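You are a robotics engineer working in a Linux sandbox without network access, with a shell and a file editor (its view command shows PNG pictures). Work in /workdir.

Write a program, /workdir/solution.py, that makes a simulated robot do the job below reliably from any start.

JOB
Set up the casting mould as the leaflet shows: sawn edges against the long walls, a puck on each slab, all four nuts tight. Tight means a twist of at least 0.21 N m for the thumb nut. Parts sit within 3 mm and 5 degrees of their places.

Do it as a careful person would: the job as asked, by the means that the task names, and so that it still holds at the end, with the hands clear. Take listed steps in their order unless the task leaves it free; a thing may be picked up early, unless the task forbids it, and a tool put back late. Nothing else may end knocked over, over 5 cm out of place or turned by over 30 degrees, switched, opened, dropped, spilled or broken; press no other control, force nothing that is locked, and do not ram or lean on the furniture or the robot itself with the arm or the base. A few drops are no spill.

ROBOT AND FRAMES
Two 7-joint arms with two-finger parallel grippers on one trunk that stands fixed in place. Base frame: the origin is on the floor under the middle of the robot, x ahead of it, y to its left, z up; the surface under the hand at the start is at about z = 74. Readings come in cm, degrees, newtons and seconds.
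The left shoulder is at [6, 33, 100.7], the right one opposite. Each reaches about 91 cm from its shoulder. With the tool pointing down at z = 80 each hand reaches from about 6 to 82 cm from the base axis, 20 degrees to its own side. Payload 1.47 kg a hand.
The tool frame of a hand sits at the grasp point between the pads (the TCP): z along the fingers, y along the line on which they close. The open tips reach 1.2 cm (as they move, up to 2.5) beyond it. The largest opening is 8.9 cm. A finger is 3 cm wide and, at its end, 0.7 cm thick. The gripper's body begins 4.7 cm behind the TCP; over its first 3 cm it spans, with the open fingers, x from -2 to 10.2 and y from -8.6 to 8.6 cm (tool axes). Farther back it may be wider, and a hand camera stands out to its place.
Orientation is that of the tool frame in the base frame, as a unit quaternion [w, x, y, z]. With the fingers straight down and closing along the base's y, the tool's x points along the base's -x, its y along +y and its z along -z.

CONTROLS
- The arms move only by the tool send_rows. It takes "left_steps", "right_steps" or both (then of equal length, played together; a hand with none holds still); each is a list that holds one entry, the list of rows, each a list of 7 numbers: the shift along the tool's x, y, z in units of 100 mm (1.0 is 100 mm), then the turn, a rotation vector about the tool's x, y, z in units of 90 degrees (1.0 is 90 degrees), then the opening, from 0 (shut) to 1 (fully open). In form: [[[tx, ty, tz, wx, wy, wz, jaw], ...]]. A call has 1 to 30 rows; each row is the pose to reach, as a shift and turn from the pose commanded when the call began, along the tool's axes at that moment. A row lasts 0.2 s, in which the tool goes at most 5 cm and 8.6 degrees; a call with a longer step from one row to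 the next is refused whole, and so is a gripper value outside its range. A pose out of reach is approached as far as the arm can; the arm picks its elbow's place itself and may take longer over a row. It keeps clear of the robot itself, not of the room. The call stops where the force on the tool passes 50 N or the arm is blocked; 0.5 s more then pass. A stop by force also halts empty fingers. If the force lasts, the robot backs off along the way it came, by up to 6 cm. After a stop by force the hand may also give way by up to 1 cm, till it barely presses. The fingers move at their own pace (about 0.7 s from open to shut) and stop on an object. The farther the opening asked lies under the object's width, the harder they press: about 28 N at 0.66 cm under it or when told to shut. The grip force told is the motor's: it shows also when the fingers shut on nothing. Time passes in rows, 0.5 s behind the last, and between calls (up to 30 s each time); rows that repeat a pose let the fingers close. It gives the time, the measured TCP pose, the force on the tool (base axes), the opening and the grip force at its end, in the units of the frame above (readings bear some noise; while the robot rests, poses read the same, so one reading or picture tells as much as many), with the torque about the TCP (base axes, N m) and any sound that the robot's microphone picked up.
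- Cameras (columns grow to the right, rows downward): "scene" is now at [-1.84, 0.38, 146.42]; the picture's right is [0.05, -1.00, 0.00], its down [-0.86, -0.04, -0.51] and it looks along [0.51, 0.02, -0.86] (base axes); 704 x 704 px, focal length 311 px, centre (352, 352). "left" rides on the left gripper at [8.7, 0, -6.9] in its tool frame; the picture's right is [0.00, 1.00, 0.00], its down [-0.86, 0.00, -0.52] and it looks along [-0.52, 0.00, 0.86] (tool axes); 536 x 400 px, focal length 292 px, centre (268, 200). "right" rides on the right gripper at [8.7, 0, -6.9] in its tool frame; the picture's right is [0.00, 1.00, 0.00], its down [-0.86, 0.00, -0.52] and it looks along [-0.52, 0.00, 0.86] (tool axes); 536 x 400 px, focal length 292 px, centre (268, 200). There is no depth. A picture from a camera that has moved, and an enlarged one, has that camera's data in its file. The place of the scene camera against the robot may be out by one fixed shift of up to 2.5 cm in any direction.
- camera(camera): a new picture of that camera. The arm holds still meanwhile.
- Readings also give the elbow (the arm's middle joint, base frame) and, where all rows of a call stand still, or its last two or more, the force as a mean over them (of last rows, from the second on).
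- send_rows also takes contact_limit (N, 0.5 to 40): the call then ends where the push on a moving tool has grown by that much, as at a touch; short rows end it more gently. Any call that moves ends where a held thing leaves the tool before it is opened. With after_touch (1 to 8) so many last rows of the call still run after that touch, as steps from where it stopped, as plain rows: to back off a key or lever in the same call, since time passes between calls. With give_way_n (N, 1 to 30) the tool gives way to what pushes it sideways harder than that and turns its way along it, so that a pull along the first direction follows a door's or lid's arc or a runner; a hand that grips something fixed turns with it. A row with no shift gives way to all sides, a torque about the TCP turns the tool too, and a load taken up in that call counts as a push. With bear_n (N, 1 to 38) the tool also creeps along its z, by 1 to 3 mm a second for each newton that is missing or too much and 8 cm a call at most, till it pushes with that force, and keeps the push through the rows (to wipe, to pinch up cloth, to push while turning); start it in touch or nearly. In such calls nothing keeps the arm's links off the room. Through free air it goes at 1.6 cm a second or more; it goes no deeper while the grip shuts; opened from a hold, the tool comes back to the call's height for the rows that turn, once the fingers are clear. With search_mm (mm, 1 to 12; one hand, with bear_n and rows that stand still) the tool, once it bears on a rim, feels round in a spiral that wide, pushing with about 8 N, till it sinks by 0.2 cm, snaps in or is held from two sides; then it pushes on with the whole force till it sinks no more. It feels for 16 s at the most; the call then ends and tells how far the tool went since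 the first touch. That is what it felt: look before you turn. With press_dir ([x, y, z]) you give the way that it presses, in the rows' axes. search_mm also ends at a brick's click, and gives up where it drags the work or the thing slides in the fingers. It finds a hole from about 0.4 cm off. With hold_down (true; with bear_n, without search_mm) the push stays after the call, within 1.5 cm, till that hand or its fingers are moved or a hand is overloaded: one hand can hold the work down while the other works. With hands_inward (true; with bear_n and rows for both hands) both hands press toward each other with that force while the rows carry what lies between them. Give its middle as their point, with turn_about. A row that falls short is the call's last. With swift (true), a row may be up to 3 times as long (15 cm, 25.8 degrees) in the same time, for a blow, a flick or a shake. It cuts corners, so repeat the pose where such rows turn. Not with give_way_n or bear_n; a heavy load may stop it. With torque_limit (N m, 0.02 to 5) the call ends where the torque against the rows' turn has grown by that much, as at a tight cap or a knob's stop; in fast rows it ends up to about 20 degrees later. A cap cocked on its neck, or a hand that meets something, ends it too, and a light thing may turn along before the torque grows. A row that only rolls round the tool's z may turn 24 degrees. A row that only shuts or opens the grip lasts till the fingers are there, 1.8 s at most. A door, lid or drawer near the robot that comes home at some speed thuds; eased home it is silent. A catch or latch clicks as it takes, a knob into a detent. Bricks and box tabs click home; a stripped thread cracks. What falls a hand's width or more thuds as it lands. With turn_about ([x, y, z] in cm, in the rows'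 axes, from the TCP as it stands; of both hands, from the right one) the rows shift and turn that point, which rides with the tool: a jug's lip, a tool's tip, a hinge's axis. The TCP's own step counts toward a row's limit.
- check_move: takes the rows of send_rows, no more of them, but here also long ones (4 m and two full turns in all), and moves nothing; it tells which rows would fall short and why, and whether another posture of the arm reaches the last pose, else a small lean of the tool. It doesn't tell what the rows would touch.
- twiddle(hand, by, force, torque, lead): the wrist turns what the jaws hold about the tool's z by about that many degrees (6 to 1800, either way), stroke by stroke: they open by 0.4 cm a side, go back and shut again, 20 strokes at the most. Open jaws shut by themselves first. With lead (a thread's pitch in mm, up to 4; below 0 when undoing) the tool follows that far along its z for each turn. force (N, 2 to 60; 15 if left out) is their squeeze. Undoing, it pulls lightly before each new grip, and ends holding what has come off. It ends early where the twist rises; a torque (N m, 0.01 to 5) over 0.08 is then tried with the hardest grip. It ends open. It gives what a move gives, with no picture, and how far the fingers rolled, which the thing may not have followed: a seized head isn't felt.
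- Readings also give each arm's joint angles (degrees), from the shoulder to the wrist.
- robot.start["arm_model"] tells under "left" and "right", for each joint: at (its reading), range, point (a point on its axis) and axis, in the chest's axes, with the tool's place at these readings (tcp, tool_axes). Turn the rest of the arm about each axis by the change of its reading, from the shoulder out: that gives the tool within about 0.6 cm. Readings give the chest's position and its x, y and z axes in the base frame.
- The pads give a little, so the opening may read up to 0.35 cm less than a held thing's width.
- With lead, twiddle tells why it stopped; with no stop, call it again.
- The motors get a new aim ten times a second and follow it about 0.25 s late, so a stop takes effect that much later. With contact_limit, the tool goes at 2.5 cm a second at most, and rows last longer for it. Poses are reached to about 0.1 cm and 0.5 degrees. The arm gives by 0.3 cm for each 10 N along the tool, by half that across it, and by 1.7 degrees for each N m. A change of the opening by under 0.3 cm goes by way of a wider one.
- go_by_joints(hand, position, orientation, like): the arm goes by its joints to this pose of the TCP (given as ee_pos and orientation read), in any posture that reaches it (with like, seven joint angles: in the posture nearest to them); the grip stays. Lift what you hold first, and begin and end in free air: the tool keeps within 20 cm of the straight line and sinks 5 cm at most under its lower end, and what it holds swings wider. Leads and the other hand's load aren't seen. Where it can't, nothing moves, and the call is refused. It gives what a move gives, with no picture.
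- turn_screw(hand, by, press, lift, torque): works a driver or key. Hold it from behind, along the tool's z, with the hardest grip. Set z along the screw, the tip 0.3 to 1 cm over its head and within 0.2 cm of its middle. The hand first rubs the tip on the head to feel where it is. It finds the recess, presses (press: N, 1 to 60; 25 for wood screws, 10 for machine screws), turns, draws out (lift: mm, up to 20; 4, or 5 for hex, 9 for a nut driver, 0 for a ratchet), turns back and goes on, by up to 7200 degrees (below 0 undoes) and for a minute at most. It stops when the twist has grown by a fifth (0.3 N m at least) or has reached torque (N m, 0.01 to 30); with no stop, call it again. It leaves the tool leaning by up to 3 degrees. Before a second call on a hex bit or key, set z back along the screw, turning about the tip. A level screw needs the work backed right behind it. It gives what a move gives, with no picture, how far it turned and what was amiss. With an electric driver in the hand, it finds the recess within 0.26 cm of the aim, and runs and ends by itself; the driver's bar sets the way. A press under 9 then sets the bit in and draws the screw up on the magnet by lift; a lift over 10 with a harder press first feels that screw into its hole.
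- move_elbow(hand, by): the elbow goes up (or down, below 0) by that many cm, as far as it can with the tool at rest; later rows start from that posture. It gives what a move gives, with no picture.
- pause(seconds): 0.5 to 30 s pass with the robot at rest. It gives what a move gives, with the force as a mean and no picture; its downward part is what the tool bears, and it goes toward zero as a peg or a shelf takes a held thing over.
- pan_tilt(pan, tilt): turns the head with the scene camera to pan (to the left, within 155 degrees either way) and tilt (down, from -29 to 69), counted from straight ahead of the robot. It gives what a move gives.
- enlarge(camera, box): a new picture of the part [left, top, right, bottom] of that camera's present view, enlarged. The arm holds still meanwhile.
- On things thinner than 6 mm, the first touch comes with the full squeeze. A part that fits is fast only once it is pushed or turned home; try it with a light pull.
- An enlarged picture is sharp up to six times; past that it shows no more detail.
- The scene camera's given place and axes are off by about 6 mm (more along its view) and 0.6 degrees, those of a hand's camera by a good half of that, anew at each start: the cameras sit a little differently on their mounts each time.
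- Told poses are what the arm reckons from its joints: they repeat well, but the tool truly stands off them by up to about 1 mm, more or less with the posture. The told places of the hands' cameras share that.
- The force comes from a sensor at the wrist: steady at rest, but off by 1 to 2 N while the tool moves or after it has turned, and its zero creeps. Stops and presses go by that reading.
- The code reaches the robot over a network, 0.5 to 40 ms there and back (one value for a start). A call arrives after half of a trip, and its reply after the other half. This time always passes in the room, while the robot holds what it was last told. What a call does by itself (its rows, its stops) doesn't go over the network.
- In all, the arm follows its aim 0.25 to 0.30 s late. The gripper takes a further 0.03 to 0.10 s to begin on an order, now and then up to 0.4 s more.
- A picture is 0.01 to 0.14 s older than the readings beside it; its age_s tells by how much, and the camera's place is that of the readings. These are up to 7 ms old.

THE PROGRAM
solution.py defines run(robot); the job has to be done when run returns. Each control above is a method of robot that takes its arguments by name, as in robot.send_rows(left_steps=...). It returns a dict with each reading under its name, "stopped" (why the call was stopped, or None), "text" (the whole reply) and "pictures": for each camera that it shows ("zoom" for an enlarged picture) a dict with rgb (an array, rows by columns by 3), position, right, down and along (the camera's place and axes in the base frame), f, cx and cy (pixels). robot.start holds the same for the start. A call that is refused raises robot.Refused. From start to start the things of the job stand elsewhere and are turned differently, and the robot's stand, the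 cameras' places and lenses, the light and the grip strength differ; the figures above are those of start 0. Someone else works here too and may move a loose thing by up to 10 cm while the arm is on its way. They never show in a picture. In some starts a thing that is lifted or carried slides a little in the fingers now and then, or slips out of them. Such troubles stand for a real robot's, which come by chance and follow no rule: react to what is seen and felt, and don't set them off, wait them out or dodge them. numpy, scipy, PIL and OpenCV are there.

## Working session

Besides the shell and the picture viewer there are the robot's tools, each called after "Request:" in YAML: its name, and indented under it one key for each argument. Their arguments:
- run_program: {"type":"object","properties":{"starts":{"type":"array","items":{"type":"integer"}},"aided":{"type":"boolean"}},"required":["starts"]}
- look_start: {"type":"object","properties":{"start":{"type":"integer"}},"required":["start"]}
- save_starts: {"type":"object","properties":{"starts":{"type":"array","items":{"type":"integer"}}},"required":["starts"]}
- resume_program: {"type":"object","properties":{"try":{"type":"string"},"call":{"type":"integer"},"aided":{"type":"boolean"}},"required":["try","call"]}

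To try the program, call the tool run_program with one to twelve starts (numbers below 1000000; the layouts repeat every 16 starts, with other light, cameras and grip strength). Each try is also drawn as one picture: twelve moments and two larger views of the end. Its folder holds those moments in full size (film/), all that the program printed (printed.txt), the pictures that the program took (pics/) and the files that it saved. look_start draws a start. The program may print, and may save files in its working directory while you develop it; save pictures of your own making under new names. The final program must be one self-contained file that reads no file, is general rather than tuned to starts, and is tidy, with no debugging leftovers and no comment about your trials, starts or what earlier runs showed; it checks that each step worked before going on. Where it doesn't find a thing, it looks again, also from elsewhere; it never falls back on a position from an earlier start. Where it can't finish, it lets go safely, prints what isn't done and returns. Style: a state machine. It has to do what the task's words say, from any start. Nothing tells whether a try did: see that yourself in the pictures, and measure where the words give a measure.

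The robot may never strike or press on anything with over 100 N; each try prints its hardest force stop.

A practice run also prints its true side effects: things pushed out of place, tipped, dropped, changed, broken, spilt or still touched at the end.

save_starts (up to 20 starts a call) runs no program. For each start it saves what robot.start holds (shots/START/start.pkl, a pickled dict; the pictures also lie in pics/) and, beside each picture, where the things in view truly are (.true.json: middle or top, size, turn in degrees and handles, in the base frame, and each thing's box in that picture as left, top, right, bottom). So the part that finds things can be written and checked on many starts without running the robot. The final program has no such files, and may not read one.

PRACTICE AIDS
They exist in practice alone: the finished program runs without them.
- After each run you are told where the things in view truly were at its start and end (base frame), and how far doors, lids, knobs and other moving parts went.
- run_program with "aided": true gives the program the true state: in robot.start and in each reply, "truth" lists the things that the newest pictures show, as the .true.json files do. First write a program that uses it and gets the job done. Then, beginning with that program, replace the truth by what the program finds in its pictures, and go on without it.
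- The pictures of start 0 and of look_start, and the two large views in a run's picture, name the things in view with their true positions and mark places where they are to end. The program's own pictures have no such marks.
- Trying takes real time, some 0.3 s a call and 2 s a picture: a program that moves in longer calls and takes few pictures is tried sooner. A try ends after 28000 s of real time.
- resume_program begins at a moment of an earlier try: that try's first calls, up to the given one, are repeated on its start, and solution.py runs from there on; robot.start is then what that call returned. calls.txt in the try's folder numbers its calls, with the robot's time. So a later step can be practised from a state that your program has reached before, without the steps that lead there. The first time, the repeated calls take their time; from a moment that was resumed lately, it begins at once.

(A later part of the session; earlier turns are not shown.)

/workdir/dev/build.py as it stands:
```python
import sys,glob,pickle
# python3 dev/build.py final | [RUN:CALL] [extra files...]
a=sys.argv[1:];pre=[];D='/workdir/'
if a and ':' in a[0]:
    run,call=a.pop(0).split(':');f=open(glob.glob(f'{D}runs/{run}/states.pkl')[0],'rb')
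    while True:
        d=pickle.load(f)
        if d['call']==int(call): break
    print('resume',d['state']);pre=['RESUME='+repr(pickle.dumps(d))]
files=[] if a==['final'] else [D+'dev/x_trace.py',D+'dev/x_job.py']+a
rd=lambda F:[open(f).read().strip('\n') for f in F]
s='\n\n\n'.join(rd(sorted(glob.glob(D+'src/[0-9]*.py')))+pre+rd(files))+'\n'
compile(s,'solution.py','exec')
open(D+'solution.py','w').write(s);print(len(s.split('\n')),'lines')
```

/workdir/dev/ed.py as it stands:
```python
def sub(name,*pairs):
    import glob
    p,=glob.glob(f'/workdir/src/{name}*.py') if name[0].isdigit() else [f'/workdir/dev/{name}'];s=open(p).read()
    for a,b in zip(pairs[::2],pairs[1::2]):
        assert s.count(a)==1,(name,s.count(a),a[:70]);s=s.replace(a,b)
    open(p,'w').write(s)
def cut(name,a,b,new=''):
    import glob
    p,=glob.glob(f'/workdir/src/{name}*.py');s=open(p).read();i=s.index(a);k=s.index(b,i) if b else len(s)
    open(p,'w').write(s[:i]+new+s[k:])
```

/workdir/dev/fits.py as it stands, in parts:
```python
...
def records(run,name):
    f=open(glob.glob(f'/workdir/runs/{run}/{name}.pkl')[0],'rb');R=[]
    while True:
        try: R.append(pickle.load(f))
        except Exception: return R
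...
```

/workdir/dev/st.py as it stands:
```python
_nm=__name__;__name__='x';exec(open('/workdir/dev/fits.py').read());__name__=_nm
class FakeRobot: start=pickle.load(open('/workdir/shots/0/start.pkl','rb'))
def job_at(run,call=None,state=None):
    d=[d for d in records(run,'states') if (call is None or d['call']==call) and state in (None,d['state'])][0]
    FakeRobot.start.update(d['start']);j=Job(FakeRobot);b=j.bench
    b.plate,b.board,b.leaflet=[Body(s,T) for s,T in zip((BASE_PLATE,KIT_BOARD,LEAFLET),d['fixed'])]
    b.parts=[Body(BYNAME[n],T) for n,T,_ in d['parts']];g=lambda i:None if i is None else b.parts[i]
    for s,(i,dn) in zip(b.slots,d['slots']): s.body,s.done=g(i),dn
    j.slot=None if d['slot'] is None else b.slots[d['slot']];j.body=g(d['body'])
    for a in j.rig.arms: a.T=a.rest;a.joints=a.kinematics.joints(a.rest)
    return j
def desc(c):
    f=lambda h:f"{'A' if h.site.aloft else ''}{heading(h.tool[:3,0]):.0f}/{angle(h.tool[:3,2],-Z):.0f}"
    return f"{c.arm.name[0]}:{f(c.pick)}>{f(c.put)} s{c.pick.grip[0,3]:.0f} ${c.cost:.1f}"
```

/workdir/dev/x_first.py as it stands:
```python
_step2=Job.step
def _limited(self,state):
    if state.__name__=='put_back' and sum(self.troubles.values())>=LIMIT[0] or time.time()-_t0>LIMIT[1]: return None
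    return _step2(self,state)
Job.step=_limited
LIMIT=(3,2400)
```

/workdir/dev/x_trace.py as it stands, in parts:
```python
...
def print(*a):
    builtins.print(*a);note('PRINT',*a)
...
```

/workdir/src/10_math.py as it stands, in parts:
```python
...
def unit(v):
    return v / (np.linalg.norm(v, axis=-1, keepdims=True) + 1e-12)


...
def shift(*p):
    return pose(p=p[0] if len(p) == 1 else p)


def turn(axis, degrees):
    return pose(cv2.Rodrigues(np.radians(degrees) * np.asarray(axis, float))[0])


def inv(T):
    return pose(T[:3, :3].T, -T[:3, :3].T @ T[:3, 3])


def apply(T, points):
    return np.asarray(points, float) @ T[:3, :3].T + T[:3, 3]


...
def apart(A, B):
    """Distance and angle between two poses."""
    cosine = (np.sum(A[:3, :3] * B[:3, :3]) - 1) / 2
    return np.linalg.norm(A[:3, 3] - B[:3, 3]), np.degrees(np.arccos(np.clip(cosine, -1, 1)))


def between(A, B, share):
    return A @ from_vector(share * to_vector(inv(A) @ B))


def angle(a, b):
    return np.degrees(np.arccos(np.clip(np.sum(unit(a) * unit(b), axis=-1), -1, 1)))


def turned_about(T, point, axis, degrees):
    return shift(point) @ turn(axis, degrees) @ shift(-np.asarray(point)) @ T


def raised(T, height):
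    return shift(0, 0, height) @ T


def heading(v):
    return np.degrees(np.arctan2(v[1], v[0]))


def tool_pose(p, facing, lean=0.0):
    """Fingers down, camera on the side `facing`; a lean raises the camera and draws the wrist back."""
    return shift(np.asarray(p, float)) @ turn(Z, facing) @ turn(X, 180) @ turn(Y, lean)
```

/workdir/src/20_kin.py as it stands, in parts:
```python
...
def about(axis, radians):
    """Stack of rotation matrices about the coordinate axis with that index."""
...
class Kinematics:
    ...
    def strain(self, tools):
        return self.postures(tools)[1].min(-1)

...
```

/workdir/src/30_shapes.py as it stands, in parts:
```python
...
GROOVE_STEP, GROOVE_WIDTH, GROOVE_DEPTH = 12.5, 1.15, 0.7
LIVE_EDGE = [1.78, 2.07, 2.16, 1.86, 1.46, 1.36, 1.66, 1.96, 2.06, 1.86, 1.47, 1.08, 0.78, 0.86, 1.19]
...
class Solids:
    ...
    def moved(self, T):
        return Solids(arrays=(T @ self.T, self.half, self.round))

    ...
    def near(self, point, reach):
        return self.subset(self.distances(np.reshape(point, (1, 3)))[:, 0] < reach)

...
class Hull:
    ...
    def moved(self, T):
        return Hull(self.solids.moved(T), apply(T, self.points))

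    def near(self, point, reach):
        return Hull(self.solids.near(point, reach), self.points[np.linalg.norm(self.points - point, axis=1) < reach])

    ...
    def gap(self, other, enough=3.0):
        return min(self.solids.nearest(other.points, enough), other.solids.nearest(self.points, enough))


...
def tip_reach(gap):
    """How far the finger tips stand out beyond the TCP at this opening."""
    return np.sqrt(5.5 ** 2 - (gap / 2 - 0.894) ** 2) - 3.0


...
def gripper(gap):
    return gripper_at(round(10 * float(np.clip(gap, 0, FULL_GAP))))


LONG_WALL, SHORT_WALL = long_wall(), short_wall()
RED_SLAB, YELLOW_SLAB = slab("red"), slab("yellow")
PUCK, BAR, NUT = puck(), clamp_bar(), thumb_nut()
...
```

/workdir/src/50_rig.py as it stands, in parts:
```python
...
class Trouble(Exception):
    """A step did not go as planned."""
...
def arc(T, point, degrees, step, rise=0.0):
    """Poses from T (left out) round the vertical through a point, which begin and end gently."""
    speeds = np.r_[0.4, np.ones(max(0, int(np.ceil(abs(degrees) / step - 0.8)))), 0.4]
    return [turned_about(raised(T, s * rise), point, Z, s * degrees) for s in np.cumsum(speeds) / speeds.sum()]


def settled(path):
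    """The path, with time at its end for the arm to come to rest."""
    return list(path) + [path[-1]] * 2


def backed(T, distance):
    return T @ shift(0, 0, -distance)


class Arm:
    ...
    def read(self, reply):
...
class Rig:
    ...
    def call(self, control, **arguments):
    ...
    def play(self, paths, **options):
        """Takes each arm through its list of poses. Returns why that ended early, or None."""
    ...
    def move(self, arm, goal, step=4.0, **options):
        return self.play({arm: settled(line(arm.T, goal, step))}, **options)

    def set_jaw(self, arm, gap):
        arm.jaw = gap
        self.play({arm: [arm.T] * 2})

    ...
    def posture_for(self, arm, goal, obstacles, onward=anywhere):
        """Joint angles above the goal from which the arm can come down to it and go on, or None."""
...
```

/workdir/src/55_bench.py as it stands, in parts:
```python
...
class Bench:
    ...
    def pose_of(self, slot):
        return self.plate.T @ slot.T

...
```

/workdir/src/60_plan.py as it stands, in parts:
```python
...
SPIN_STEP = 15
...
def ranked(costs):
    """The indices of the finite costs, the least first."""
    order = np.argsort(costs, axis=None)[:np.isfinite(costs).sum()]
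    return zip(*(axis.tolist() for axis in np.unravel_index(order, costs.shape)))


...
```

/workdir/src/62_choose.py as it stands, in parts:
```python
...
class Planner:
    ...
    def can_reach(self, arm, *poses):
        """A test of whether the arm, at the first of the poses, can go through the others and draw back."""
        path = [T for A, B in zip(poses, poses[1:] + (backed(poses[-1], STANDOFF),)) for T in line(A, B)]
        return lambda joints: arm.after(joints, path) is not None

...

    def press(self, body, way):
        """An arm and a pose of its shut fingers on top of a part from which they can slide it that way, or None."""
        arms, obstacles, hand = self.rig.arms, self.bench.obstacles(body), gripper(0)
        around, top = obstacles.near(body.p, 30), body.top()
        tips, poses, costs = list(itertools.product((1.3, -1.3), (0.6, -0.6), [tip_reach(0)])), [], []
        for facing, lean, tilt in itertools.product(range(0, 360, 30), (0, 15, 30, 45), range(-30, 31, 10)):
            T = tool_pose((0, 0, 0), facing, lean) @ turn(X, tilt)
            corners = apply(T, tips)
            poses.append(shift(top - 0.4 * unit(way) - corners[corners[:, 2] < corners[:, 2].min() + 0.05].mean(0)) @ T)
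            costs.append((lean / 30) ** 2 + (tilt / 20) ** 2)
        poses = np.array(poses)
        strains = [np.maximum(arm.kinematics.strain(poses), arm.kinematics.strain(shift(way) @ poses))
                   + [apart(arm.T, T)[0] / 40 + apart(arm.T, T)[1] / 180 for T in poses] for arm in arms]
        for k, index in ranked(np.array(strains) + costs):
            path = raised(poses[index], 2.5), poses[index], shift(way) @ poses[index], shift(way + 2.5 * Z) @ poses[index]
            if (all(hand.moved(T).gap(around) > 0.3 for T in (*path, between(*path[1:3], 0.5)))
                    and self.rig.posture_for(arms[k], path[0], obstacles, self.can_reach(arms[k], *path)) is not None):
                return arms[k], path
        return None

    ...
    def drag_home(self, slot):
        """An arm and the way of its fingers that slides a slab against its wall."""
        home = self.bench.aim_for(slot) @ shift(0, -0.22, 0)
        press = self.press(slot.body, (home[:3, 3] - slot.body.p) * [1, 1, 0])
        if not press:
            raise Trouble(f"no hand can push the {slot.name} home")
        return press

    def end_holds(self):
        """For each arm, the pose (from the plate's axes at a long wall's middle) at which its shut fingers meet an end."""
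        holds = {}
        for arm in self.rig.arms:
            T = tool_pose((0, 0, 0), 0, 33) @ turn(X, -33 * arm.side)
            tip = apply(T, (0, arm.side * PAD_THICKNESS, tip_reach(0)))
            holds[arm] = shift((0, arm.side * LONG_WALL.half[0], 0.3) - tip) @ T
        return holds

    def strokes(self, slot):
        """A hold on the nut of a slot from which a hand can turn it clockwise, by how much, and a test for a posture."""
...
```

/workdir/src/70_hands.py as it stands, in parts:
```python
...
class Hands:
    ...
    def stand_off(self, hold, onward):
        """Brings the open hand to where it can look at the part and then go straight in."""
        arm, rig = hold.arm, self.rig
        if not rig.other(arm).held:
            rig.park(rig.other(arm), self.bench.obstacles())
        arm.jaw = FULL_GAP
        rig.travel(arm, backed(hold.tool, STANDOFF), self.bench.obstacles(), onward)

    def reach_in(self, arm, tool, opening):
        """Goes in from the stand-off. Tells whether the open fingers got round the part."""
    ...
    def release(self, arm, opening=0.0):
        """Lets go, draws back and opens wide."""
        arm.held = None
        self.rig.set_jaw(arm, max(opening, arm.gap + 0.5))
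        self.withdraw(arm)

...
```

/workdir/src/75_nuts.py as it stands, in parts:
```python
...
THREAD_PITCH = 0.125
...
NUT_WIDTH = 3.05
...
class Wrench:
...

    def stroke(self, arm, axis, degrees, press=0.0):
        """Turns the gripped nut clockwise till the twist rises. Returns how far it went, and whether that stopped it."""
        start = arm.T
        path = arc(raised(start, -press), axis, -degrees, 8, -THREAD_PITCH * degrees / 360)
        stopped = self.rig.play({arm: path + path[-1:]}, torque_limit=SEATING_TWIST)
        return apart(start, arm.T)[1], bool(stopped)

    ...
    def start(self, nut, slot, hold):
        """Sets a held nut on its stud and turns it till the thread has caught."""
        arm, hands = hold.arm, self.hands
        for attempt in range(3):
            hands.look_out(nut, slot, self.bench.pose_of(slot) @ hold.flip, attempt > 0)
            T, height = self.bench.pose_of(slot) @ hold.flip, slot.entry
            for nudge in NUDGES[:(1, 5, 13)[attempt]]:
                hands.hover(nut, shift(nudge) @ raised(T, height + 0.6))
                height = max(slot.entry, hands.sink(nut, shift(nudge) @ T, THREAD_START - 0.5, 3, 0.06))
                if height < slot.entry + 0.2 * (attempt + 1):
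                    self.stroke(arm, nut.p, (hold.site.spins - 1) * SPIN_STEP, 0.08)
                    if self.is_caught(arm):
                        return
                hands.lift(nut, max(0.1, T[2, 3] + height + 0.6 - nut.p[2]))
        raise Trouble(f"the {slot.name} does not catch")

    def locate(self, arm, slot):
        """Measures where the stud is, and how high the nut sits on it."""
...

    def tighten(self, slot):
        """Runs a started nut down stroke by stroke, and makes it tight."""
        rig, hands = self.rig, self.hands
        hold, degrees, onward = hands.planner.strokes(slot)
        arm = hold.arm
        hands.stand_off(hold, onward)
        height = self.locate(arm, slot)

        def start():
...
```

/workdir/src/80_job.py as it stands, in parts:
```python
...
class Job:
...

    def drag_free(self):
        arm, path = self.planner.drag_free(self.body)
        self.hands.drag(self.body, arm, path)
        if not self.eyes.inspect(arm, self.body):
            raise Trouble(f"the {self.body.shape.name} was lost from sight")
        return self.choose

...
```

Request:
resume_program:
  try: "019_start61"
  call: 787
  aided: true

```text
start 61: the program ran to its end; ended at 1567 s after 69 calls; force stops 0; side effects: mould base is still touched; picture: runs/020_start61/film.png
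truly, at the start (base frame, cm): long mould wall middle [60.5, 52.5, 77.1], turned -180.0 degrees; long mould wall middle [60.5, 46.8, 77.1], turned -180.0 degrees; short mould wall middle [68.5, -23.8, 77.1], turned -90.0 degrees; short mould wall middle [60.9, -35.7, 76.4], turned -47.0 degrees; short mould wall middle [52.5, -26.0, 77.1], turned -90.0 degrees; red live-edge slab middle [53.0, -9.2, 76.3], turned 0.0 degrees; hold-down puck middle [44.4, 13.6, 76.2], turned 104.0 degrees; yellow live-edge slab middle [53.0, -16.7, 76.3], turned 0.0 degrees; hold-down puck middle [44.2, 7.4, 76.2], turned -129.0 degrees; yellow live-edge slab middle [71.7, -8.5, 76.3], turned 18.0 degrees; hold-down puck middle [53.9, 3.5, 76.2], turned -90.0 degrees; red live-edge slab middle [68.0, -16.7, 76.3], turned 0.0 degrees; hold-down puck middle [41.3, -6.6, 75.2], turned 100.0 degrees; clamp bar middle [66.0, 40.5, 77.0], turned -90.0 degrees; clamp bar middle [66.0, 34.5, 77.0], turned -90.0 degrees; thumb nut middle [42.6, 36.7, 75.3], turned 8.0 degrees
truly, at the end (base frame, cm): long mould wall middle [74.0, 11.6, 78.8], turned 90.0 degrees; long mould wall middle [61.1, 18.8, 78.8], turned -104.0 degrees; short mould wall middle [66.5, -1.1, 78.8], turned -89.0 degrees; short mould wall middle [66.5, 17.2, 77.6], turned 5.0 degrees; short mould wall middle [52.5, -26.0, 77.1], turned -90.0 degrees; red live-edge slab middle [70.4, 5.1, 78.0], turned 91.0 degrees; hold-down puck middle [71.0, 12.0, 78.3], turned -94.0 degrees; yellow live-edge slab middle [70.6, 20.7, 78.0], turned 90.0 degrees; yellow live-edge slab middle [62.5, 5.1, 78.0], turned -92.0 degrees; hold-down puck middle [71.3, 18.2, 79.7], turned -83.0 degrees; red live-edge slab middle [65.8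, 17.5, 79.0], turned -90.0 degrees; hold-down puck middle [62.7, 5.2, 79.7], turned -177.0 degrees; clamp bar middle [66.6, 5.3, 81.1], turned -90.0 degrees; clamp bar middle [66.0, 34.9, 77.0], turned -93.0 degrees; thumb nut middle [42.6, 36.7, 75.3], turned 9.0 degrees; thumb nut middle [74.0, 5.3, 82.8], turned 170.0 degrees
 72.5, 120.5, -52.9, 41.6, 6.2]
left_elbow: [22.4, 46.9, 121.3]
right_ee_pos: [35.05, -56.02, 101.77]
right_orientation: [-0.016, 0.981, 0.173, 0.088]
right_wrist_force: [0.0, 0.6, 0.2]
right_mean force: [0.1, 0.36, 0.29]
right_torque: [-0.14, 0.03, -0.04]
right_finger_gap: 8.87
right_grip_force: 0.0
right_joint angles: [-
on f [ 0.  -0.2  0.5] t [0.05 0.01 0.  ] gap 0.0 22.8 h -133.8[]
on f [-0.2 -0.4  0.9] t [0.11 0.   0.02] gap 0.0 23.2 h -135.1[]
on f [ 0.  -0.3  0.7] t [0.07 0.01 0.01] gap 0.0 22.9 h -136.5[]
on f [ 0.  -0.2  0.9] t [0.08 0.02 0.01] gap 0.0 23.0 h -138.0[]
on f [-0.2 -0.3  0.8] t [ 0.09 -0.01  0.02] gap 0.0 22.9 h -139.5[]
on f [-0.2 -0.3  0.8] t [0.09 0.01 0.01] gap 0.0 22.3 h -141.0[]
on f [-0.2 -0.3  0.8] t [ 0.09 -0.02  0.02] gap 0.0 22.4 h -142.8[]
on f [-0.3 -0.1  0.9] t [ 0.07 -0.02  0.01] gap 0.0 23.4 h -144.0[]
back f [-0.2 -0.1  0.7] t [ 0.05 -0.01  0.01] gap 0.0 23.2 h -140.5[]
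back f [-0.3 -0.3  0.7] t [ 0.09 -0.01  0.02] gap 0.0 22.6 h -136.6[]
back f [ 0.  -0.2  0.6] t [0.07 0.02 0.01] gap 0.0 22.4 h -132.2[]
back f [-0.2 -0.2  0.5] t [ 0.07 -0.02  0.02] gap 0.0 22.3 h -128.4[]
back f [-0.4 -0.1  0.3] t [ 0.04 -0.04  0.01] gap 0.0 22.9 h -124.3[]
back f [-0.3  0.1  0.4] t [-0.01 -0.02  0.01] gap 0.0 23.1 h -120.2[]
back f [-0.4 -0.2  0.2] t [ 0.03 -0.04  0.02] gap 0.0 22.5 h -116.2[]
back f [ 0.  -0.3  0.1] t [0.07 0.01 0.02] gap 0.0 22.5 h -112.3[]
back f [ 0.  -0.3  0. ] t [ 0.05 -0.01  0.01] gap 0.0 22.7 h -108.4[]
back f [-0.3 -0.2 -0.1] t [ 0.05 -0.03  0.02] gap 0.0 22.4 h -104.3[]
back f [-0.2 -0.2 -0.1] t [ 0.03 -0.04  0.02] gap 0.0 22.8 h -100.3[]
back f [-0.2 -0.1 -0.1] t [ 0.02 -0.04  0.02] gap 0.0 22.4 h -96.4[]
back f [-0.2 -0.1 -0.1] t [ 0.03 -0.03  0.01] gap 0.0 22.9 h -92.1[]
back f [-0.1 -0.2 -0.1] t [ 0.05 -0.02  0.02] gap 0.0 22.7 h -88.4[]
back f [-0.3 -0.3 -0.1] t [ 0.05 -0.06  0.01] gap 0.0 22.7 h -84.0[]
back f [-0.7  0.1  0.6] t [ 0.04 -0.03  0.02] gap 0.0 22.3 h -80.3[]
back f [-0.1  0.7  0.6] t [ 0.02 -0.01  0.01] gap 0.0 22.7 h -76.1[]
back f [-0.1  0.   0. ] t [ 0.   -0.01  0.01] gap 0.0 22.9 h -72.3[]
back f [-0.1 -0.2  0.1] t [ 0.02 -0.01  0.02] gap 0.0 22.3 h -68.3[]
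back f [ 0.2 -0.2  0.2] t [0.04 0.05 0.02] gap 0.0 23.1 h -64.0[]
back f [0.1 0.  0. ] t [0.   0.   0.02] gap 0.0 22.8 h -60.1[]
back f [-1.5  0.   2.1] t [-0.02  0.04  0.  ] gap 0.0 22.3 h -56.3[]
back f [-0.5  1.2  0.6] t [0.06 0.02 0.02] gap 0.0 22.7 h -52.3[]
back f [0.2 0.2 0. ] t [-0.02  0.03  0.  ] gap 0.0 22.8 h -48.2[]
```

```bash
cd /workdir/dev && export OMP_NUM_THREADS=1 OPENBLAS_NUM_THREADS=1; cat > p61.py <<'E'
from ed import *
cut('62','    def press(self, body, way):','    def drag_free(','''    def press(self, body, way, along=0.0):
        """An arm and a path of its shut fingers that slides a part that way by pressing on its top, or None."""
        arms, obstacles, hand = self.rig.arms, self.bench.obstacles(body), gripper(0)
        around, top = obstacles.near(body.p, 30), body.top() + along * body.T[:3, 0]
        tips, poses, costs = list(itertools.product((1.3, -1.3), (0.6, -0.6), [tip_reach(0)])), [], []
        for facing, lean, tilt in itertools.product(range(0, 360, 30), (0, 15, 30, 45), range(-30, 31, 10)):
            T = tool_pose((0, 0, 0), facing, lean) @ turn(X, tilt)
            corners = apply(T, tips)
            poses.append(shift(top - 0.4 * unit(way) - corners[corners[:, 2] < corners[:, 2].min() + 0.05].mean(0)) @ T)
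            costs.append((lean / 30) ** 2 + (tilt / 20) ** 2)
        poses = np.array(poses)
        strains = [np.maximum(arm.kinematics.strain(poses), arm.kinematics.strain(shift(way) @ poses))
                   + [apart(arm.T, T)[0] / 40 + apart(arm.T, T)[1] / 180 for T in poses] for arm in arms]
        for k, index in ranked(np.array(strains) + costs):
            path = raised(poses[index], 2.5), poses[index], shift(way) @ poses[index], shift(way + Z) @ poses[index]
            passed = *path, between(*path[1:3], 0.5), backed(path[3], 2), backed(path[3], 4.5)
            if (all(hand.moved(T).gap(around, 0.4) > 0.3 for T in passed)
                    and self.rig.posture_for(arms[k], path[0], obstacles, self.can_reach(arms[k], *path)) is not None):
                return arms[k], path
        return None

''')
cut('62','''        press = self.press(slot.body, (home''','''    def end_holds(''','''        for along in (0, 3.8, -3.8):
            press = self.press(slot.body, (home[:3, 3] - slot.body.p) * [1, 1, 0], along)
            if press:
                return press
        raise Trouble(f"no hand can push the {slot.name} home")

''')
sub('62','''that slides a slab against its wall."""''','''that slides a slab against its wall, if need be from beside puck and bar."""''')
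E
python3 p61.py; cat > t53.py <<'E'
exec(open('st.py').read())
import time
print(RED_SLAB.half,BAR.half,PUCK.half,SHORT_WALL.half,GROOVE_STEP,LIVE_EDGE)
for run in ('019_start50','019_start49','019_start60'):
    d=[d for d in records(run,'states') if d['state']=='review'][0]
    j=job_at(run,d['call'],'review');b=j.bench
    for s in b.slots[5:9]:
        T0=s.body.T;s.body.T=b.pose_of(s)@shift(0,.35,0);t=time.time()
        try:
            arm,path=j.planner.drag_home(s);T=path[1]
            print(run,s.name,arm.name,round(heading(-T[:3,0])),round(angle(T[:3,2],-Z)),np.round(apply(inv(s.body.T)@T,(0,0,2.5)),1),round(time.time()-t,1))
        except Trouble as e: print(run,e,round(time.time()-t,1))
        s.body.T=T0
E
cd ..; python3 dev/build.py final; cd dev; python3 t53.py
```

```text
2892 lines
[5.6  2.19 0.9 ] [9.  1.3 0.6] [1.2 1.2 0.8] [6.8 0.5 1.7] 12.5 [1.78, 2.07, 2.16, 1.86, 1.46, 1.36, 1.66, 1.96, 2.06, 1.86, 1.47, 1.08, 0.78, 0.86, 1.19]
019_start50 far left yellow slab left -150 10 [3.2 0.1 0.9] 0.3
019_start50 far right red slab left -150 20 [3.3 0.1 1. ] 0.3
019_start50 near left red slab left -180 0 [3.9 0.4 0.8] 0.4
019_start50 near right yellow slab right -180 15 [3.8 1.7 1.2] 0.4
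019_start49 far left yellow slab left 90 20 [ 3.8 -0.2  1. ] 0.3
019_start49 far right red slab left 90 30 [ 3.8 -0.2  1.1] 0.3
019_start49 near left red slab left -180 15 [3.8 1.7 1.2] 0.3
019_start49 near right yellow slab right -180 15 [3.8 1.7 1.2] 0.3
019_start60 far left yellow slab left -150 10 [3.3 0.1 0.9] 0.4
019_start60 far right red slab right -180 0 [3.8 0.4 0.8] 0.4
019_start60 near left red slab right -180 0 [3.8 0.4 0.8] 0.4
019_start60 near right yellow slab right -180 0 [3.8 0.4 0.8] 0.4
```

```bash
cd /workdir/dev && export OMP_NUM_THREADS=1 OPENBLAS_NUM_THREADS=1; cat > p62.py <<'E'
from ed import *
sub('62','(0, 3.8, -3.8)','(0, -3.8, 3.8)')
sub('75','def stroke(self, arm, axis, degrees, press=0.0):','def stroke(self, arm, axis, degrees, nudge):',
 'arc(raised(start, -press), axis','arc(shift(nudge) @ start, axis',
 '* SPIN_STEP, 0.08)','* SPIN_STEP, -0.08 * Z)')
cut('75','    def tighten(self, slot):',None,'''    def run_down(self, arm, axis, degrees):
        """One stroke with a light grip, in which the hand centres itself on the nut, so as not to drag the mould about.

        Returns how far it went, whether the twist stopped it, and how far the hand gave way.
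        """
        unloaded, turned, given, pieces = arm.force, 0.0, np.zeros(3), 1 + (degrees > 110)

        def off_centre():
            across = unit(arm.T[:3, 1] * [1, 1, 0])
            return np.clip((arm.force - unloaded) @ across / 80, -0.06, 0.06) * across

        self.rig.set_jaw(arm, NUT_WIDTH - 0.28)
        for _ in range(pieces):
            given = given + off_centre()
            piece, seated = self.stroke(arm, axis + given, degrees / pieces, off_centre())
            turned += piece
            if seated:
                break
        return turned, seated, given + off_centre()

    def tighten(self, slot):
        """Runs a started nut down stroke by stroke, and makes it tight."""
        rig, hands = self.rig, self.hands
        hold, degrees, onward = hands.planner.strokes(slot)
        arm = hold.arm
        hands.stand_off(hold, onward)
        height, felt, unseen = self.locate(arm, slot), np.zeros(3), 0

        def axis():
            return self.bench.pose_of(slot)[:3, 3] + felt

        def start():
            return shift(felt + height * Z) @ self.bench.pose_of(slot) @ hold.flip @ hold.grip

        if not hands.reach_in(arm, start(), hold.opening):
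            raise Trouble(f"the fingers don't get round the {slot.name}")
        for _ in range(round(3600 / degrees) + 4):
            turned, seated, given = self.run_down(arm, axis(), degrees)
            felt, unseen = np.clip(felt + given, -0.3, 0.3), unseen + turned
            height = max(0, height - THREAD_PITCH * turned / 360)
            rig.set_jaw(arm, hold.opening)
            rig.play({arm: settled(arc(arm.T, axis(), turned, 18)[:-1] + [start()])}, swift=True)
            if (seated or (height < 0.02 and unseen > 500)) and self.cinch(arm, axis(), hold.opening):
                slot.body.T = self.bench.pose_of(slot)
                hands.release(arm, hold.opening)
                return
            if seated or unseen > 500:
                slot.body.T = raised(self.bench.pose_of(slot), height)
                height, unseen = (height + self.locate(arm, slot)) / 2, 0
                rig.move(arm, start())
        raise Trouble(f"the {slot.name} does not get tight")
''')
E
python3 p62.py; cat > x_probe.py <<'E'
_cinch=Wrench.cinch;_rd=Wrench.run_down;_tw=Wrench.twist
_pf=open('probe.txt','w',buffering=1)
def _yaw(self,arm,axis):
    t=self.rig.robot.camera(camera=arm.name).get('truth') or []
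    y=[x['yaw'] for x in t if 'nut' in x['name'] and np.hypot(*(np.array(x['centre'])-axis)[:2])<2]
    return y[0] if y else np.nan
def run_down(self,arm,axis,degrees):
    self.degrees=degrees
    return _rd(self,arm,axis,degrees)
def twist(self,arm,axis):
    v=_tw(self,arm,axis);_pf.write(f' {_yaw(self,arm,axis):.0f}:{100*v:.0f}')
    return v
def cinch(self,arm,axis,opening):
    _pf.write('\nC');T0=arm.T;rig=self.rig
    ok=_cinch(self,arm,axis,opening)
    if ok:
        span=min(self.degrees,72);now=apart(T0,arm.T)[1]
        rig.play({arm:settled(arc(arm.T,axis,-(span-now),8))})
        _pf.write('\nU');self.twist(arm,axis);_pf.write('\nB')
        rig.set_jaw(arm,0)
        for k in range(span//6):
            rig.play({arm:settled([turned_about(arm.T,axis,Z,6)])});self.twist(arm,axis)
        _pf.write('\nF')
        for k in range(span//4):
            rig.play({arm:settled([turned_about(arm.T,axis,Z,-4)])});self.twist(arm,axis)
        _pf.write('\nP')
        for k in range(5):
            rig.call('pause',seconds=0.5);_pf.write(f' {100*_tw(self,arm,axis):.0f}')
        rig.set_jaw(arm,opening)
    return ok
Wrench.cinch,Wrench.run_down,Wrench.twist=cinch,run_down,twist
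LIMIT=(7,9000)
E
cd ..; cp -r src bak/6; python3 dev/build.py dev/x_first.py dev/x_probe.py
```

```text
3027 lines
```

Request:
run_program:
  starts: [6,7,9,10,14,15,48,56]
  aided: true

```text
start 6: the program ran to its end; ended at 2365 s after 1481 calls; force stops 0; side effects: none; picture: runs/021_start6/film.png
truly, at the start (base frame, cm): long mould wall middle [73.8, 50.3, 75.2], turned 175.0 degrees; long mould wall middle [70.5, 36.8, 77.1], turned 180.0 degrees; short mould wall middle [78.5, -33.8, 77.1], turned -90.0 degrees; short mould wall middle [81.2, -44.4, 74.5], turned 106.0 degrees; short mould wall middle [67.9, -44.0, 76.7], turned -180.0 degrees; red live-edge slab middle [67.9, -18.6, 76.3], turned 178.0 degrees; hold-down puck middle [59.9, 3.7, 76.2], turned -41.0 degrees; yellow live-edge slab middle [58.7, -31.5, 76.3], turned 175.0 degrees; hold-down puck middle [55.0, 1.9, 76.2], turned -151.0 degrees; yellow live-edge slab middle [82.1, -18.2, 76.3], turned -179.0 degrees; hold-down puck middle [55.5, -8.3, 76.2], turned 89.0 degrees; red live-edge slab middle [78.0, -26.7, 76.3], turned 0.0 degrees; hold-down puck middle [54.3, -12.3, 76.2], turned -101.0 degrees; clamp bar middle [76.0, 30.5, 77.0], turned -90.0 degrees; clamp bar middle [76.0, 24.5, 77.0], turned -90.0 degrees; thumb nut middle [52.1, 30.0, 75.3], turned 92.0 degrees
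truly, at the end (base frame, cm): long mould wall middle [68.4, 2.1, 78.8], turned 90.0 degrees; long mould wall middle [83.3, 2.1, 78.8], turned 90.0 degrees; short mould wall middle [75.9, 2.0, 78.8], turned -90.0 degrees; short mould wall middle [75.8, -10.4, 78.8], turned 90.0 degrees; short mould wall middle [75.9, 14.6, 78.8], turned -90.0 degrees; red live-edge slab middle [71.8, 8.3, 78.0], turned -90.0 degrees; hold-down puck middle [71.9, -4.1, 79.7], turned -161.0 degrees; yellow live-edge slab middle [79.9, 8.4, 78.0], turned 89.0 degrees; hold-down puck middle [80.1, 8.3, 79.7], turned 0.0 degrees; yellow live-edge slab middle [71.8, -4.1, 78.0], turned -90.0 degrees; hold-down puck middle [71.8, 8.3, 79.7], turned -136.0 degrees; red live-edge slab middle [79.9, -4.2, 78.0], turned 90.0 degrees; hold-down puck middle [80.0, -4.2, 79.7], turned 140.0 degrees; clamp bar middle [75.8, 8.3, 81.1], turned -91.0 degrees; clamp bar middle [75.9, -4.2, 81.1], turned -90.0 degrees; thumb nut middle [68.5, -4.1, 82.8], turned -89.0 degrees
The mould is set up and all four nuts are tight.

start 7: the program ran to its end; ended at 2464 s after 1566 calls; force stops 0; side effects: none; picture: runs/021_start7/film.png
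truly, at the start (base frame, cm): long mould wall middle [65.5, 37.5, 77.1], turned -180.0 degrees; long mould wall middle [65.5, 31.8, 77.1], turned -180.0 degrees; short mould wall middle [73.5, -38.8, 77.1], turned -90.0 degrees; short mould wall middle [66.9, -49.9, 75.3], turned -90.0 degrees; short mould wall middle [46.6, -42.8, 74.5], turned 5.0 degrees; red live-edge slab middle [58.0, -24.2, 76.3], turned 0.0 degrees; hold-down puck middle [57.2, 1.0, 76.2], turned 157.0 degrees; yellow live-edge slab middle [58.6, -35.6, 76.3], turned 159.0 degrees; hold-down puck middle [46.6, -1.7, 75.2], turned -88.0 degrees; yellow live-edge slab middle [75.3, -22.7, 76.3], turned 14.0 degrees; hold-down puck middle [50.5, -10.4, 76.2], turned -136.0 degrees; red live-edge slab middle [73.0, -31.7, 76.3], turned 0.0 degrees; hold-down puck middle [47.6, -15.3, 74.8], turned -170.0 degrees; clamp bar middle [75.7, 24.7, 77.0], turned -111.0 degrees; clamp bar middle [74.5, 15.6, 76.0], turned -89.0 degrees; thumb nut middle [58.4, 24.7, 76.5], turned -61.0 degrees
truly, at the end (base frame, cm): long mould wall middle [78.3, -3.0, 78.8], turned 90.0 degrees; long mould wall middle [63.3, -2.9, 78.8], turned -90.0 degrees; short mould wall middle [70.8, 9.6, 78.8], turned -90.0 degrees; short mould wall middle [70.8, -2.9, 78.8], turned -90.0 degrees; short mould wall middle [70.9, -15.4, 78.8], turned 90.0 degrees; red live-edge slab middle [66.8, 3.5, 78.0], turned -90.0 degrees; hold-down puck middle [74.9, -9.2, 79.7], turned -128.0 degrees; yellow live-edge slab middle [74.9, 3.4, 78.0], turned 90.0 degrees; yellow live-edge slab middle [66.7, -9.2, 78.0], turned -90.0 degrees; hold-down puck middle [75.0, 3.2, 79.7], turned 14.0 degrees; red live-edge slab middle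 [74.8, -9.2, 78.0], turned 90.0 degrees; hold-down puck middle [66.9, 3.2, 79.7], turned -170.0 degrees; clamp bar middle [70.8, -9.2, 81.1], turned -91.0 degrees; clamp bar middle [70.8, 3.3, 81.1], turned -90.0 degrees; thumb nut middle [63.5, 3.4, 82.8], turned -26.0 degrees; thumb nut middle [78.3, 3.3, 82.8], turned -122.0 degrees
The mould is set up and all four nuts are tight.

start 9: the program ran to its end; ended at 2499 s after 1519 calls; force stops 0; side effects: none; picture: runs/021_start9/film.png
truly, at the start (base frame, cm): long mould wall middle [70.4, 47.0, 76.6], turned -45.0 degrees; long mould wall middle [70.5, 31.8, 77.1], turned -180.0 degrees; short mould wall middle [78.5, -38.8, 77.1], turned -90.0 degrees; short mould wall middle [70.0, -51.1, 75.7], turned -62.0 degrees; short mould wall middle [58.6, -46.9, 77.0], turned -167.0 degrees; red live-edge slab middle [58.4, -21.5, 76.3], turned 90.0 degrees; hold-down puck middle [53.0, 2.0, 75.2], turned -85.0 degrees; yellow live-edge slab middle [63.1, -35.0, 76.3], turned 0.0 degrees; hold-down puck middle [52.8, -6.2, 75.4], turned 101.0 degrees; yellow live-edge slab middle [78.0, -24.2, 76.3], turned 0.0 degrees; hold-down puck middle [54.8, -12.2, 76.2], turned -37.0 degrees; red live-edge slab middle [78.0, -31.7, 76.3], turned 0.0 degrees; hold-down puck middle [52.8, -18.7, 75.3], turned 98.0 degrees; clamp bar middle [76.0, 25.5, 77.0], turned -90.0 degrees; clamp bar middle [76.0, 19.5, 77.0], turned -90.0 degrees; thumb nut middle [51.9, 28.4, 75.3], turned 153.0 degrees
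truly, at the end (base frame, cm): long mould wall middle [68.4, -2.9, 78.8], turned -90.0 degrees; long mould wall middle [83.3, -2.9, 78.8], turned 90.0 degrees; short mould wall middle [75.8, -15.4, 78.8], turned -90.0 degrees; short mould wall middle [75.8, -2.9, 78.8], turned -90.0 degrees; short mould wall middle [75.9, 9.6, 78.8], turned -90.0 degrees; red live-edge slab middle [79.9, -9.2, 78.0], turned 90.0 degrees; hold-down puck middle [71.8, -9.1, 79.7], turned 100.0 degrees; yellow live-edge slab middle [71.8, -9.1, 78.0], turned -90.0 degrees; hold-down puck middle [80.0, -9.1, 79.7], turned -94.0 degrees; yellow live-edge slab middle [79.8, 3.2, 78.0], turned 90.0 degrees; red live-edge slab middle [71.8, 3.3, 78.0], turned -90.0 degrees; clamp bar middle [75.9, 3.4, 81.1], turned -90.0 degrees; clamp bar middle [75.9, -9.1, 81.1], turned -90.0 degrees; thumb nut middle [68.5, -9.2, 82.8], turned -31.0 degrees; thumb nut middle [68.4, 3.3, 82.8], turned 158.0 degrees; thumb nut middle [83.2, 3.4, 82.8], turned -4.0 degrees
Trouble: the far right puck does not go in
Trouble: stopped in row 24 (right hand): the held thing left the tool; the commanded pose is now the measured one
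The mould is set up and all four nuts are tight.

start 10: the program ran to its end; ended at 1093 s after 496 calls; force stops 0; side effects: none; picture: runs/021_start10/film.png
truly, at the start (base frame, cm): long mould wall middle [74.4, 30.7, 77.1], turned 1.0 degrees; long mould wall middle [65.5, 26.8, 77.1], turned -180.0 degrees; short mould wall middle [73.5, -43.8, 77.1], turned -90.0 degrees; short mould wall middle [68.2, -54.7, 76.6], turned -13.0 degrees; short mould wall middle [59.5, -53.4, 76.7], turned 151.0 degrees; red live-edge slab middle [58.0, -29.2, 76.3], turned 0.0 degrees; hold-down puck middle [49.4, -7.4, 76.2], turned -173.0 degrees; yellow live-edge slab middle [58.0, -36.7, 76.3], turned 0.0 degrees; hold-down puck middle [58.1, -11.4, 76.2], turned 76.0 degrees; yellow live-edge slab middle [73.0, -29.2, 76.3], turned 0.0 degrees; hold-down puck middle [46.9, -15.8, 74.8], turned -110.0 degrees; red live-edge slab middle [73.0, -36.7, 76.3], turned 0.0 degrees; hold-down puck middle [51.1, -23.9, 76.2], turned 73.0 degrees; clamp bar middle [71.0, 20.5, 77.0], turned -90.0 degrees; clamp bar middle [71.0, 14.5, 77.0], turned -90.0 degrees; thumb nut middle [54.0, 20.5, 76.5], turned -90.0 degrees
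truly, at the end (base frame, cm): long mould wall middle [74.4, 30.7, 77.1], turned 1.0 degrees; long mould wall middle [65.5, 26.8, 77.1], turned -180.0 degrees; short mould wall middle [73.5, -43.8, 77.1], turned -90.0 degrees; short mould wall middle [68.2, -54.7, 76.6], turned -13.0 degrees; short mould wall middle [59.5, -53.4, 76.7], turned 151.0 degrees; red live-edge slab middle [58.0, -29.2, 76.3], turned 0.0 degrees; hold-down puck middle [49.4, -7.4, 76.2], turned -173.0 degrees; yellow live-edge slab middle [58.0, -36.7, 76.3], turned 0.0 degrees; hold-down puck middle [58.1, -11.4, 76.2], turned 76.0 degrees; yellow live-edge slab middle [73.0, -29.2, 76.3], turned 0.0 degrees; hold-down puck middle [46.9, -15.8, 74.8], turned -110.0 degrees; red live-edge slab middle [73.0, -36.7, 76.3], turned 0.0 degrees; hold-down puck middle [51.1, -23.9, 76.2], turned 73.0 degrees; clamp bar middle [71.0, 20.5, 77.0], turned -90.0 degrees; clamp bar middle [71.0, 14.5, 77.0], turned -90.0 degrees; thumb nut middle [54.0, 20.5, 76.5], turned -90.0 degrees
Trouble: the far long wall comes no nearer to its place
Trouble: the far long wall comes no nearer to its place
Trouble: the far long wall comes no nearer to its place
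Trouble: the far long wall comes no nearer to its place
Trouble: the far long wall comes no nearer to its place
Trouble: the far long wall comes no nearer to its place
Not done: far long wall, near long wall, left short wall, middle short wall, right short wall, far left yellow slab, far right red slab, near left red slab, near right yellow slab, far left puck, far right puck, near left puck, near right puck, right clamp bar, left clamp bar, far left thumb nut, far right thumb nut, near left thumb nut, near right thumb nut

start 14: the program ran to its end; ended at 2037 s after 1256 calls; force stops 0; side effects: none; picture: runs/021_start14/film.png
truly, at the start (base frame, cm): long mould wall middle [60.5, 37.5, 77.1], turned 180.0 degrees; long mould wall middle [62.2, 30.2, 77.1], turned -1.0 degrees; short mould wall middle [68.5, -38.8, 77.1], turned -90.0 degrees; short mould wall middle [61.4, -50.4, 75.3], turned 90.0 degrees; short mould wall middle [52.5, -41.0, 77.1], turned -90.0 degrees; red live-edge slab middle [53.0, -24.2, 76.3], turned 0.0 degrees; hold-down puck middle [45.1, 4.8, 76.2], turned 86.0 degrees; yellow live-edge slab middle [50.1, -32.3, 76.3], turned 152.0 degrees; hold-down puck middle [41.3, -1.1, 74.8], turned 141.0 degrees; yellow live-edge slab middle [69.8, -24.0, 76.3], turned -3.0 degrees; hold-down puck middle [53.4, -13.4, 76.2], turned 46.0 degrees; red live-edge slab middle [66.9, -32.8, 76.3], turned -6.0 degrees; hold-down puck middle [46.6, -19.1, 76.2], turned 9.0 degrees; clamp bar middle [66.0, 25.5, 77.0], turned -90.0 degrees; clamp bar middle [66.0, 19.5, 77.0], turned -90.0 degrees; thumb nut middle [53.4, 25.4, 76.5], turned 76.0 degrees
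truly, at the end (base frame, cm): long mould wall middle [73.3, -2.9, 78.8], turned 90.0 degrees; long mould wall middle [58.4, -3.0, 78.8], turned -90.0 degrees; short mould wall middle [65.8, 9.6, 78.8], turned -90.0 degrees; short mould wall middle [65.9, -15.5, 78.8], turned 90.0 degrees; short mould wall middle [65.8, -2.9, 78.8], turned -89.0 degrees; red live-edge slab middle [61.8, 3.3, 78.0], turned -90.0 degrees; hold-down puck middle [70.0, -9.2, 79.7], turned 86.0 degrees; yellow live-edge slab middle [69.9, 3.4, 78.0], turned 90.0 degrees; hold-down puck middle [61.8, -9.2, 79.7], turned -35.0 degrees; yellow live-edge slab middle [61.8, -9.2, 78.0], turned -90.0 degrees; hold-down puck middle [61.8, 3.1, 79.7], turned 58.0 degrees; red live-edge slab middle [69.9, -9.3, 78.0], turned 90.0 degrees; hold-down puck middle [70.0, 3.2, 79.7], turned -141.0 degrees; clamp bar middle [65.8, 3.3, 81.1], turned -90.0 degrees; clamp bar middle [65.8, -9.3, 81.1], turned -90.0 degrees; thumb nut middle [73.2, 3.3, 82.8], turned 176.0 degrees
The mould is set up and all four nuts are tight.

start 15: the program ran to its end; ended at 2482 s after 1505 calls; force stops 0; side effects: none; picture: runs/021_start15/film.png
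truly, at the start (base frame, cm): long mould wall middle [70.5, 37.5, 77.1], turned -180.0 degrees; long mould wall middle [70.5, 31.8, 77.1], turned -180.0 degrees; short mould wall middle [78.5, -38.8, 77.1], turned -90.0 degrees; short mould wall middle [78.5, -51.1, 76.4], turned 133.0 degrees; short mould wall middle [56.3, -49.4, 74.5], turned 63.0 degrees; red live-edge slab middle [63.0, -24.2, 76.3], turned 0.0 degrees; hold-down puck middle [51.3, -1.0, 74.8], turned 66.0 degrees; yellow live-edge slab middle [63.0, -31.7, 76.3], turned 0.0 degrees; hold-down puck middle [57.4, -10.7, 76.2], turned -124.0 degrees; yellow live-edge slab middle [78.0, -24.2, 76.3], turned 0.0 degrees; hold-down puck middle [52.8, -12.7, 74.8], turned -143.0 degrees; red live-edge slab middle [78.0, -31.7, 76.3], turned 0.0 degrees; hold-down puck middle [63.1, -15.9, 76.2], turned 107.0 degrees; clamp bar middle [76.0, 25.5, 77.0], turned -90.0 degrees; clamp bar middle [76.0, 19.5, 77.0], turned -90.0 degrees; thumb nut middle [52.3, 27.6, 75.3], turned 105.0 degrees
truly, at the end (base frame, cm): long mould wall middle [83.2, -3.0, 78.8], turned 90.0 degrees; long mould wall middle [68.3, -2.9, 78.8], turned -90.0 degrees; short mould wall middle [75.8, -3.0, 78.8], turned -90.0 degrees; short mould wall middle [75.8, 9.6, 78.8], turned 90.0 degrees; short mould wall middle [75.6, -15.5, 78.8], turned 90.0 degrees; red live-edge slab middle [71.8, 3.4, 78.0], turned -90.0 degrees; hold-down puck middle [79.8, -9.2, 79.7], turned -100.0 degrees; yellow live-edge slab middle [71.7, -9.2, 78.0], turned -90.0 degrees; yellow live-edge slab middle [79.9, 3.3, 78.0], turned 89.0 degrees; hold-down puck middle [71.7, -9.2, 79.7], turned -129.0 degrees; red live-edge slab middle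 [79.8, -9.2, 78.0], turned 90.0 degrees; clamp bar middle [75.8, 3.3, 81.1], turned -90.0 degrees; clamp bar middle [75.6, -9.2, 81.1], turned -90.0 degrees; thumb nut middle [68.3, -9.2, 82.8], turned 2.0 degrees; thumb nut middle [83.2, 3.2, 82.8], turned 110.0 degrees; thumb nut middle [68.4, 3.3, 82.8], turned 62.0 degrees
Trouble: stopped in row 9 (right hand): the held thing left the tool; the commanded pose is now the measured one
The mould is set up and all four nuts are tight.

start 48: the program ran to its end; ended at 2218 s after 1250 calls; force stops 0; side effects: none; picture: runs/021_start48/film.png
truly, at the start (base frame, cm): long mould wall middle [41.1, 44.8, 76.7], turned 142.0 degrees; long mould wall middle [45.5, 31.8, 77.1], turned -180.0 degrees; short mould wall middle [53.5, -38.8, 77.1], turned -90.0 degrees; short mould wall middle [58.9, -49.7, 76.6], turned 159.0 degrees; short mould wall middle [41.9, -49.3, 74.5], turned 99.0 degrees; red live-edge slab middle [38.0, -24.2, 76.3], turned 0.0 degrees; hold-down puck middle [29.1, -1.9, 76.2], turned -152.0 degrees; yellow live-edge slab middle [36.9, -34.3, 76.3], turned 6.0 degrees; hold-down puck middle [27.1, -6.6, 74.8], turned 43.0 degrees; yellow live-edge slab middle [53.0, -24.2, 76.3], turned 0.0 degrees; hold-down puck middle [27.7, -12.9, 74.8], turned -134.0 degrees; red live-edge slab middle [50.6, -32.7, 76.3], turned 12.0 degrees; hold-down puck middle [33.4, -14.6, 76.2], turned 94.0 degrees; clamp bar middle [42.9, 14.9, 76.0], turned -89.0 degrees; clamp bar middle [46.6, 20.0, 77.0], turned 92.0 degrees; thumb nut middle [39.3, 24.9, 76.5], turned 174.0 degrees
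truly, at the end (base frame, cm): long mould wall middle [43.7, -2.9, 78.8], turned -90.0 degrees; long mould wall middle [58.6, -3.0, 78.8], turned 90.0 degrees; short mould wall middle [51.3, -2.9, 78.8], turned 90.0 degrees; short mould wall middle [51.3, 9.6, 78.8], turned -90.0 degrees; short mould wall middle [51.2, -15.5, 78.8], turned -90.0 degrees; red live-edge slab middle [55.2, -9.3, 78.0], turned 90.0 degrees; hold-down puck middle [55.3, -9.3, 79.7], turned 118.0 degrees; yellow live-edge slab middle [47.1, -9.1, 78.0], turned -91.0 degrees; yellow live-edge slab middle [55.2, 3.3, 78.0], turned 90.0 degrees; hold-down puck middle [47.1, -9.2, 79.7], turned -124.0 degrees; red live-edge slab middle [47.1, 3.3, 78.0], turned -90.0 degrees; clamp bar middle [51.1, 3.3, 81.1], turned -90.0 degrees; clamp bar middle [51.1, -9.2, 81.1], turned 90.0 degrees; thumb nut middle [58.5, -9.2, 82.8], turned 167.0 degrees; thumb nut middle [26.6, 14.5, 75.5], turned 80.0 degrees; thumb nut middle [43.8, 3.3, 82.8], turned 93.0 degrees
Trouble: a move fell short
Trouble: a move fell short
Trouble: a move fell short
Trouble: a move fell short
Trouble: a move fell short
Trouble: a move fell short
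Not done: near right thumb nut

start 56: the program ran to its end; ended at 2853 s after 1981 calls; force stops 0; side effects: none; picture: runs/021_start56/film.png
truly, at the start (base frame, cm): long mould wall middle [70.5, 47.5, 77.1], turned 180.0 degrees; long mould wall middle [70.5, 41.8, 77.1], turned 180.0 degrees; short mould wall middle [78.5, -28.8, 77.1], turned -90.0 degrees; short mould wall middle [79.1, -35.4, 77.1], turned 89.0 degrees; short mould wall middle [57.7, -40.0, 74.5], turned -108.0 degrees; red live-edge slab middle [63.0, -14.2, 76.3], turned 0.0 degrees; hold-down puck middle [55.0, 10.1, 76.2], turned -17.0 degrees; yellow live-edge slab middle [60.3, -24.6, 76.3], turned -162.0 degrees; hold-down puck middle [56.0, 3.0, 76.2], turned -75.0 degrees; yellow live-edge slab middle [78.0, -14.2, 76.3], turned 0.0 degrees; hold-down puck middle [60.7, -3.2, 76.2], turned -102.0 degrees; red live-edge slab middle [78.0, -21.7, 76.3], turned 0.0 degrees; hold-down puck middle [54.2, -10.9, 76.2], turned -7.0 degrees; clamp bar middle [76.0, 35.5, 77.0], turned -90.0 degrees; clamp bar middle [76.0, 29.5, 77.0], turned -90.0 degrees; thumb nut middle [62.2, 31.6, 76.5], turned 156.0 degrees
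truly, at the end (base frame, cm): long mould wall middle [83.4, 7.1, 78.8], turned 91.0 degrees; long mould wall middle [68.5, 6.9, 78.8], turned -89.0 degrees; short mould wall middle [75.8, 19.5, 78.8], turned 91.0 degrees; short mould wall middle [75.9, 7.0, 78.8], turned 91.0 degrees; short mould wall middle [76.0, -5.5, 78.8], turned 91.0 degrees; red live-edge slab middle [71.8, 13.2, 78.0], turned -89.0 degrees; yellow live-edge slab middle [79.9, 13.2, 78.0], turned 90.0 degrees; yellow live-edge slab middle [72.0, 0.7, 78.0], turned -89.0 degrees; hold-down puck middle [72.0, 0.8, 79.7], turned 19.0 degrees; red live-edge slab middle [80.0, 0.8, 78.0], turned 91.0 degrees; clamp bar middle [75.8, 13.2, 81.1], turned -89.0 degrees; clamp bar middle [76.1, 0.9, 81.1], turned -89.0 degrees; thumb nut middle [83.4, 0.9, 82.8], turned -92.0 degrees; thumb nut middle [83.3, 13.4, 82.8], turned 171.0 degrees; thumb nut middle [68.6, 0.7, 82.8], turned -112.0 degrees; thumb nut middle [68.5, 13.2, 82.8], turned 78.0 degrees
Trouble: stopped in row 9 (left hand): the held thing left the tool; the commanded pose is now the measured one
Trouble: stopped in row 9 (left hand): the held thing left the tool; the commanded pose is now the measured one
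The mould is set up and all four nuts are tight.
```

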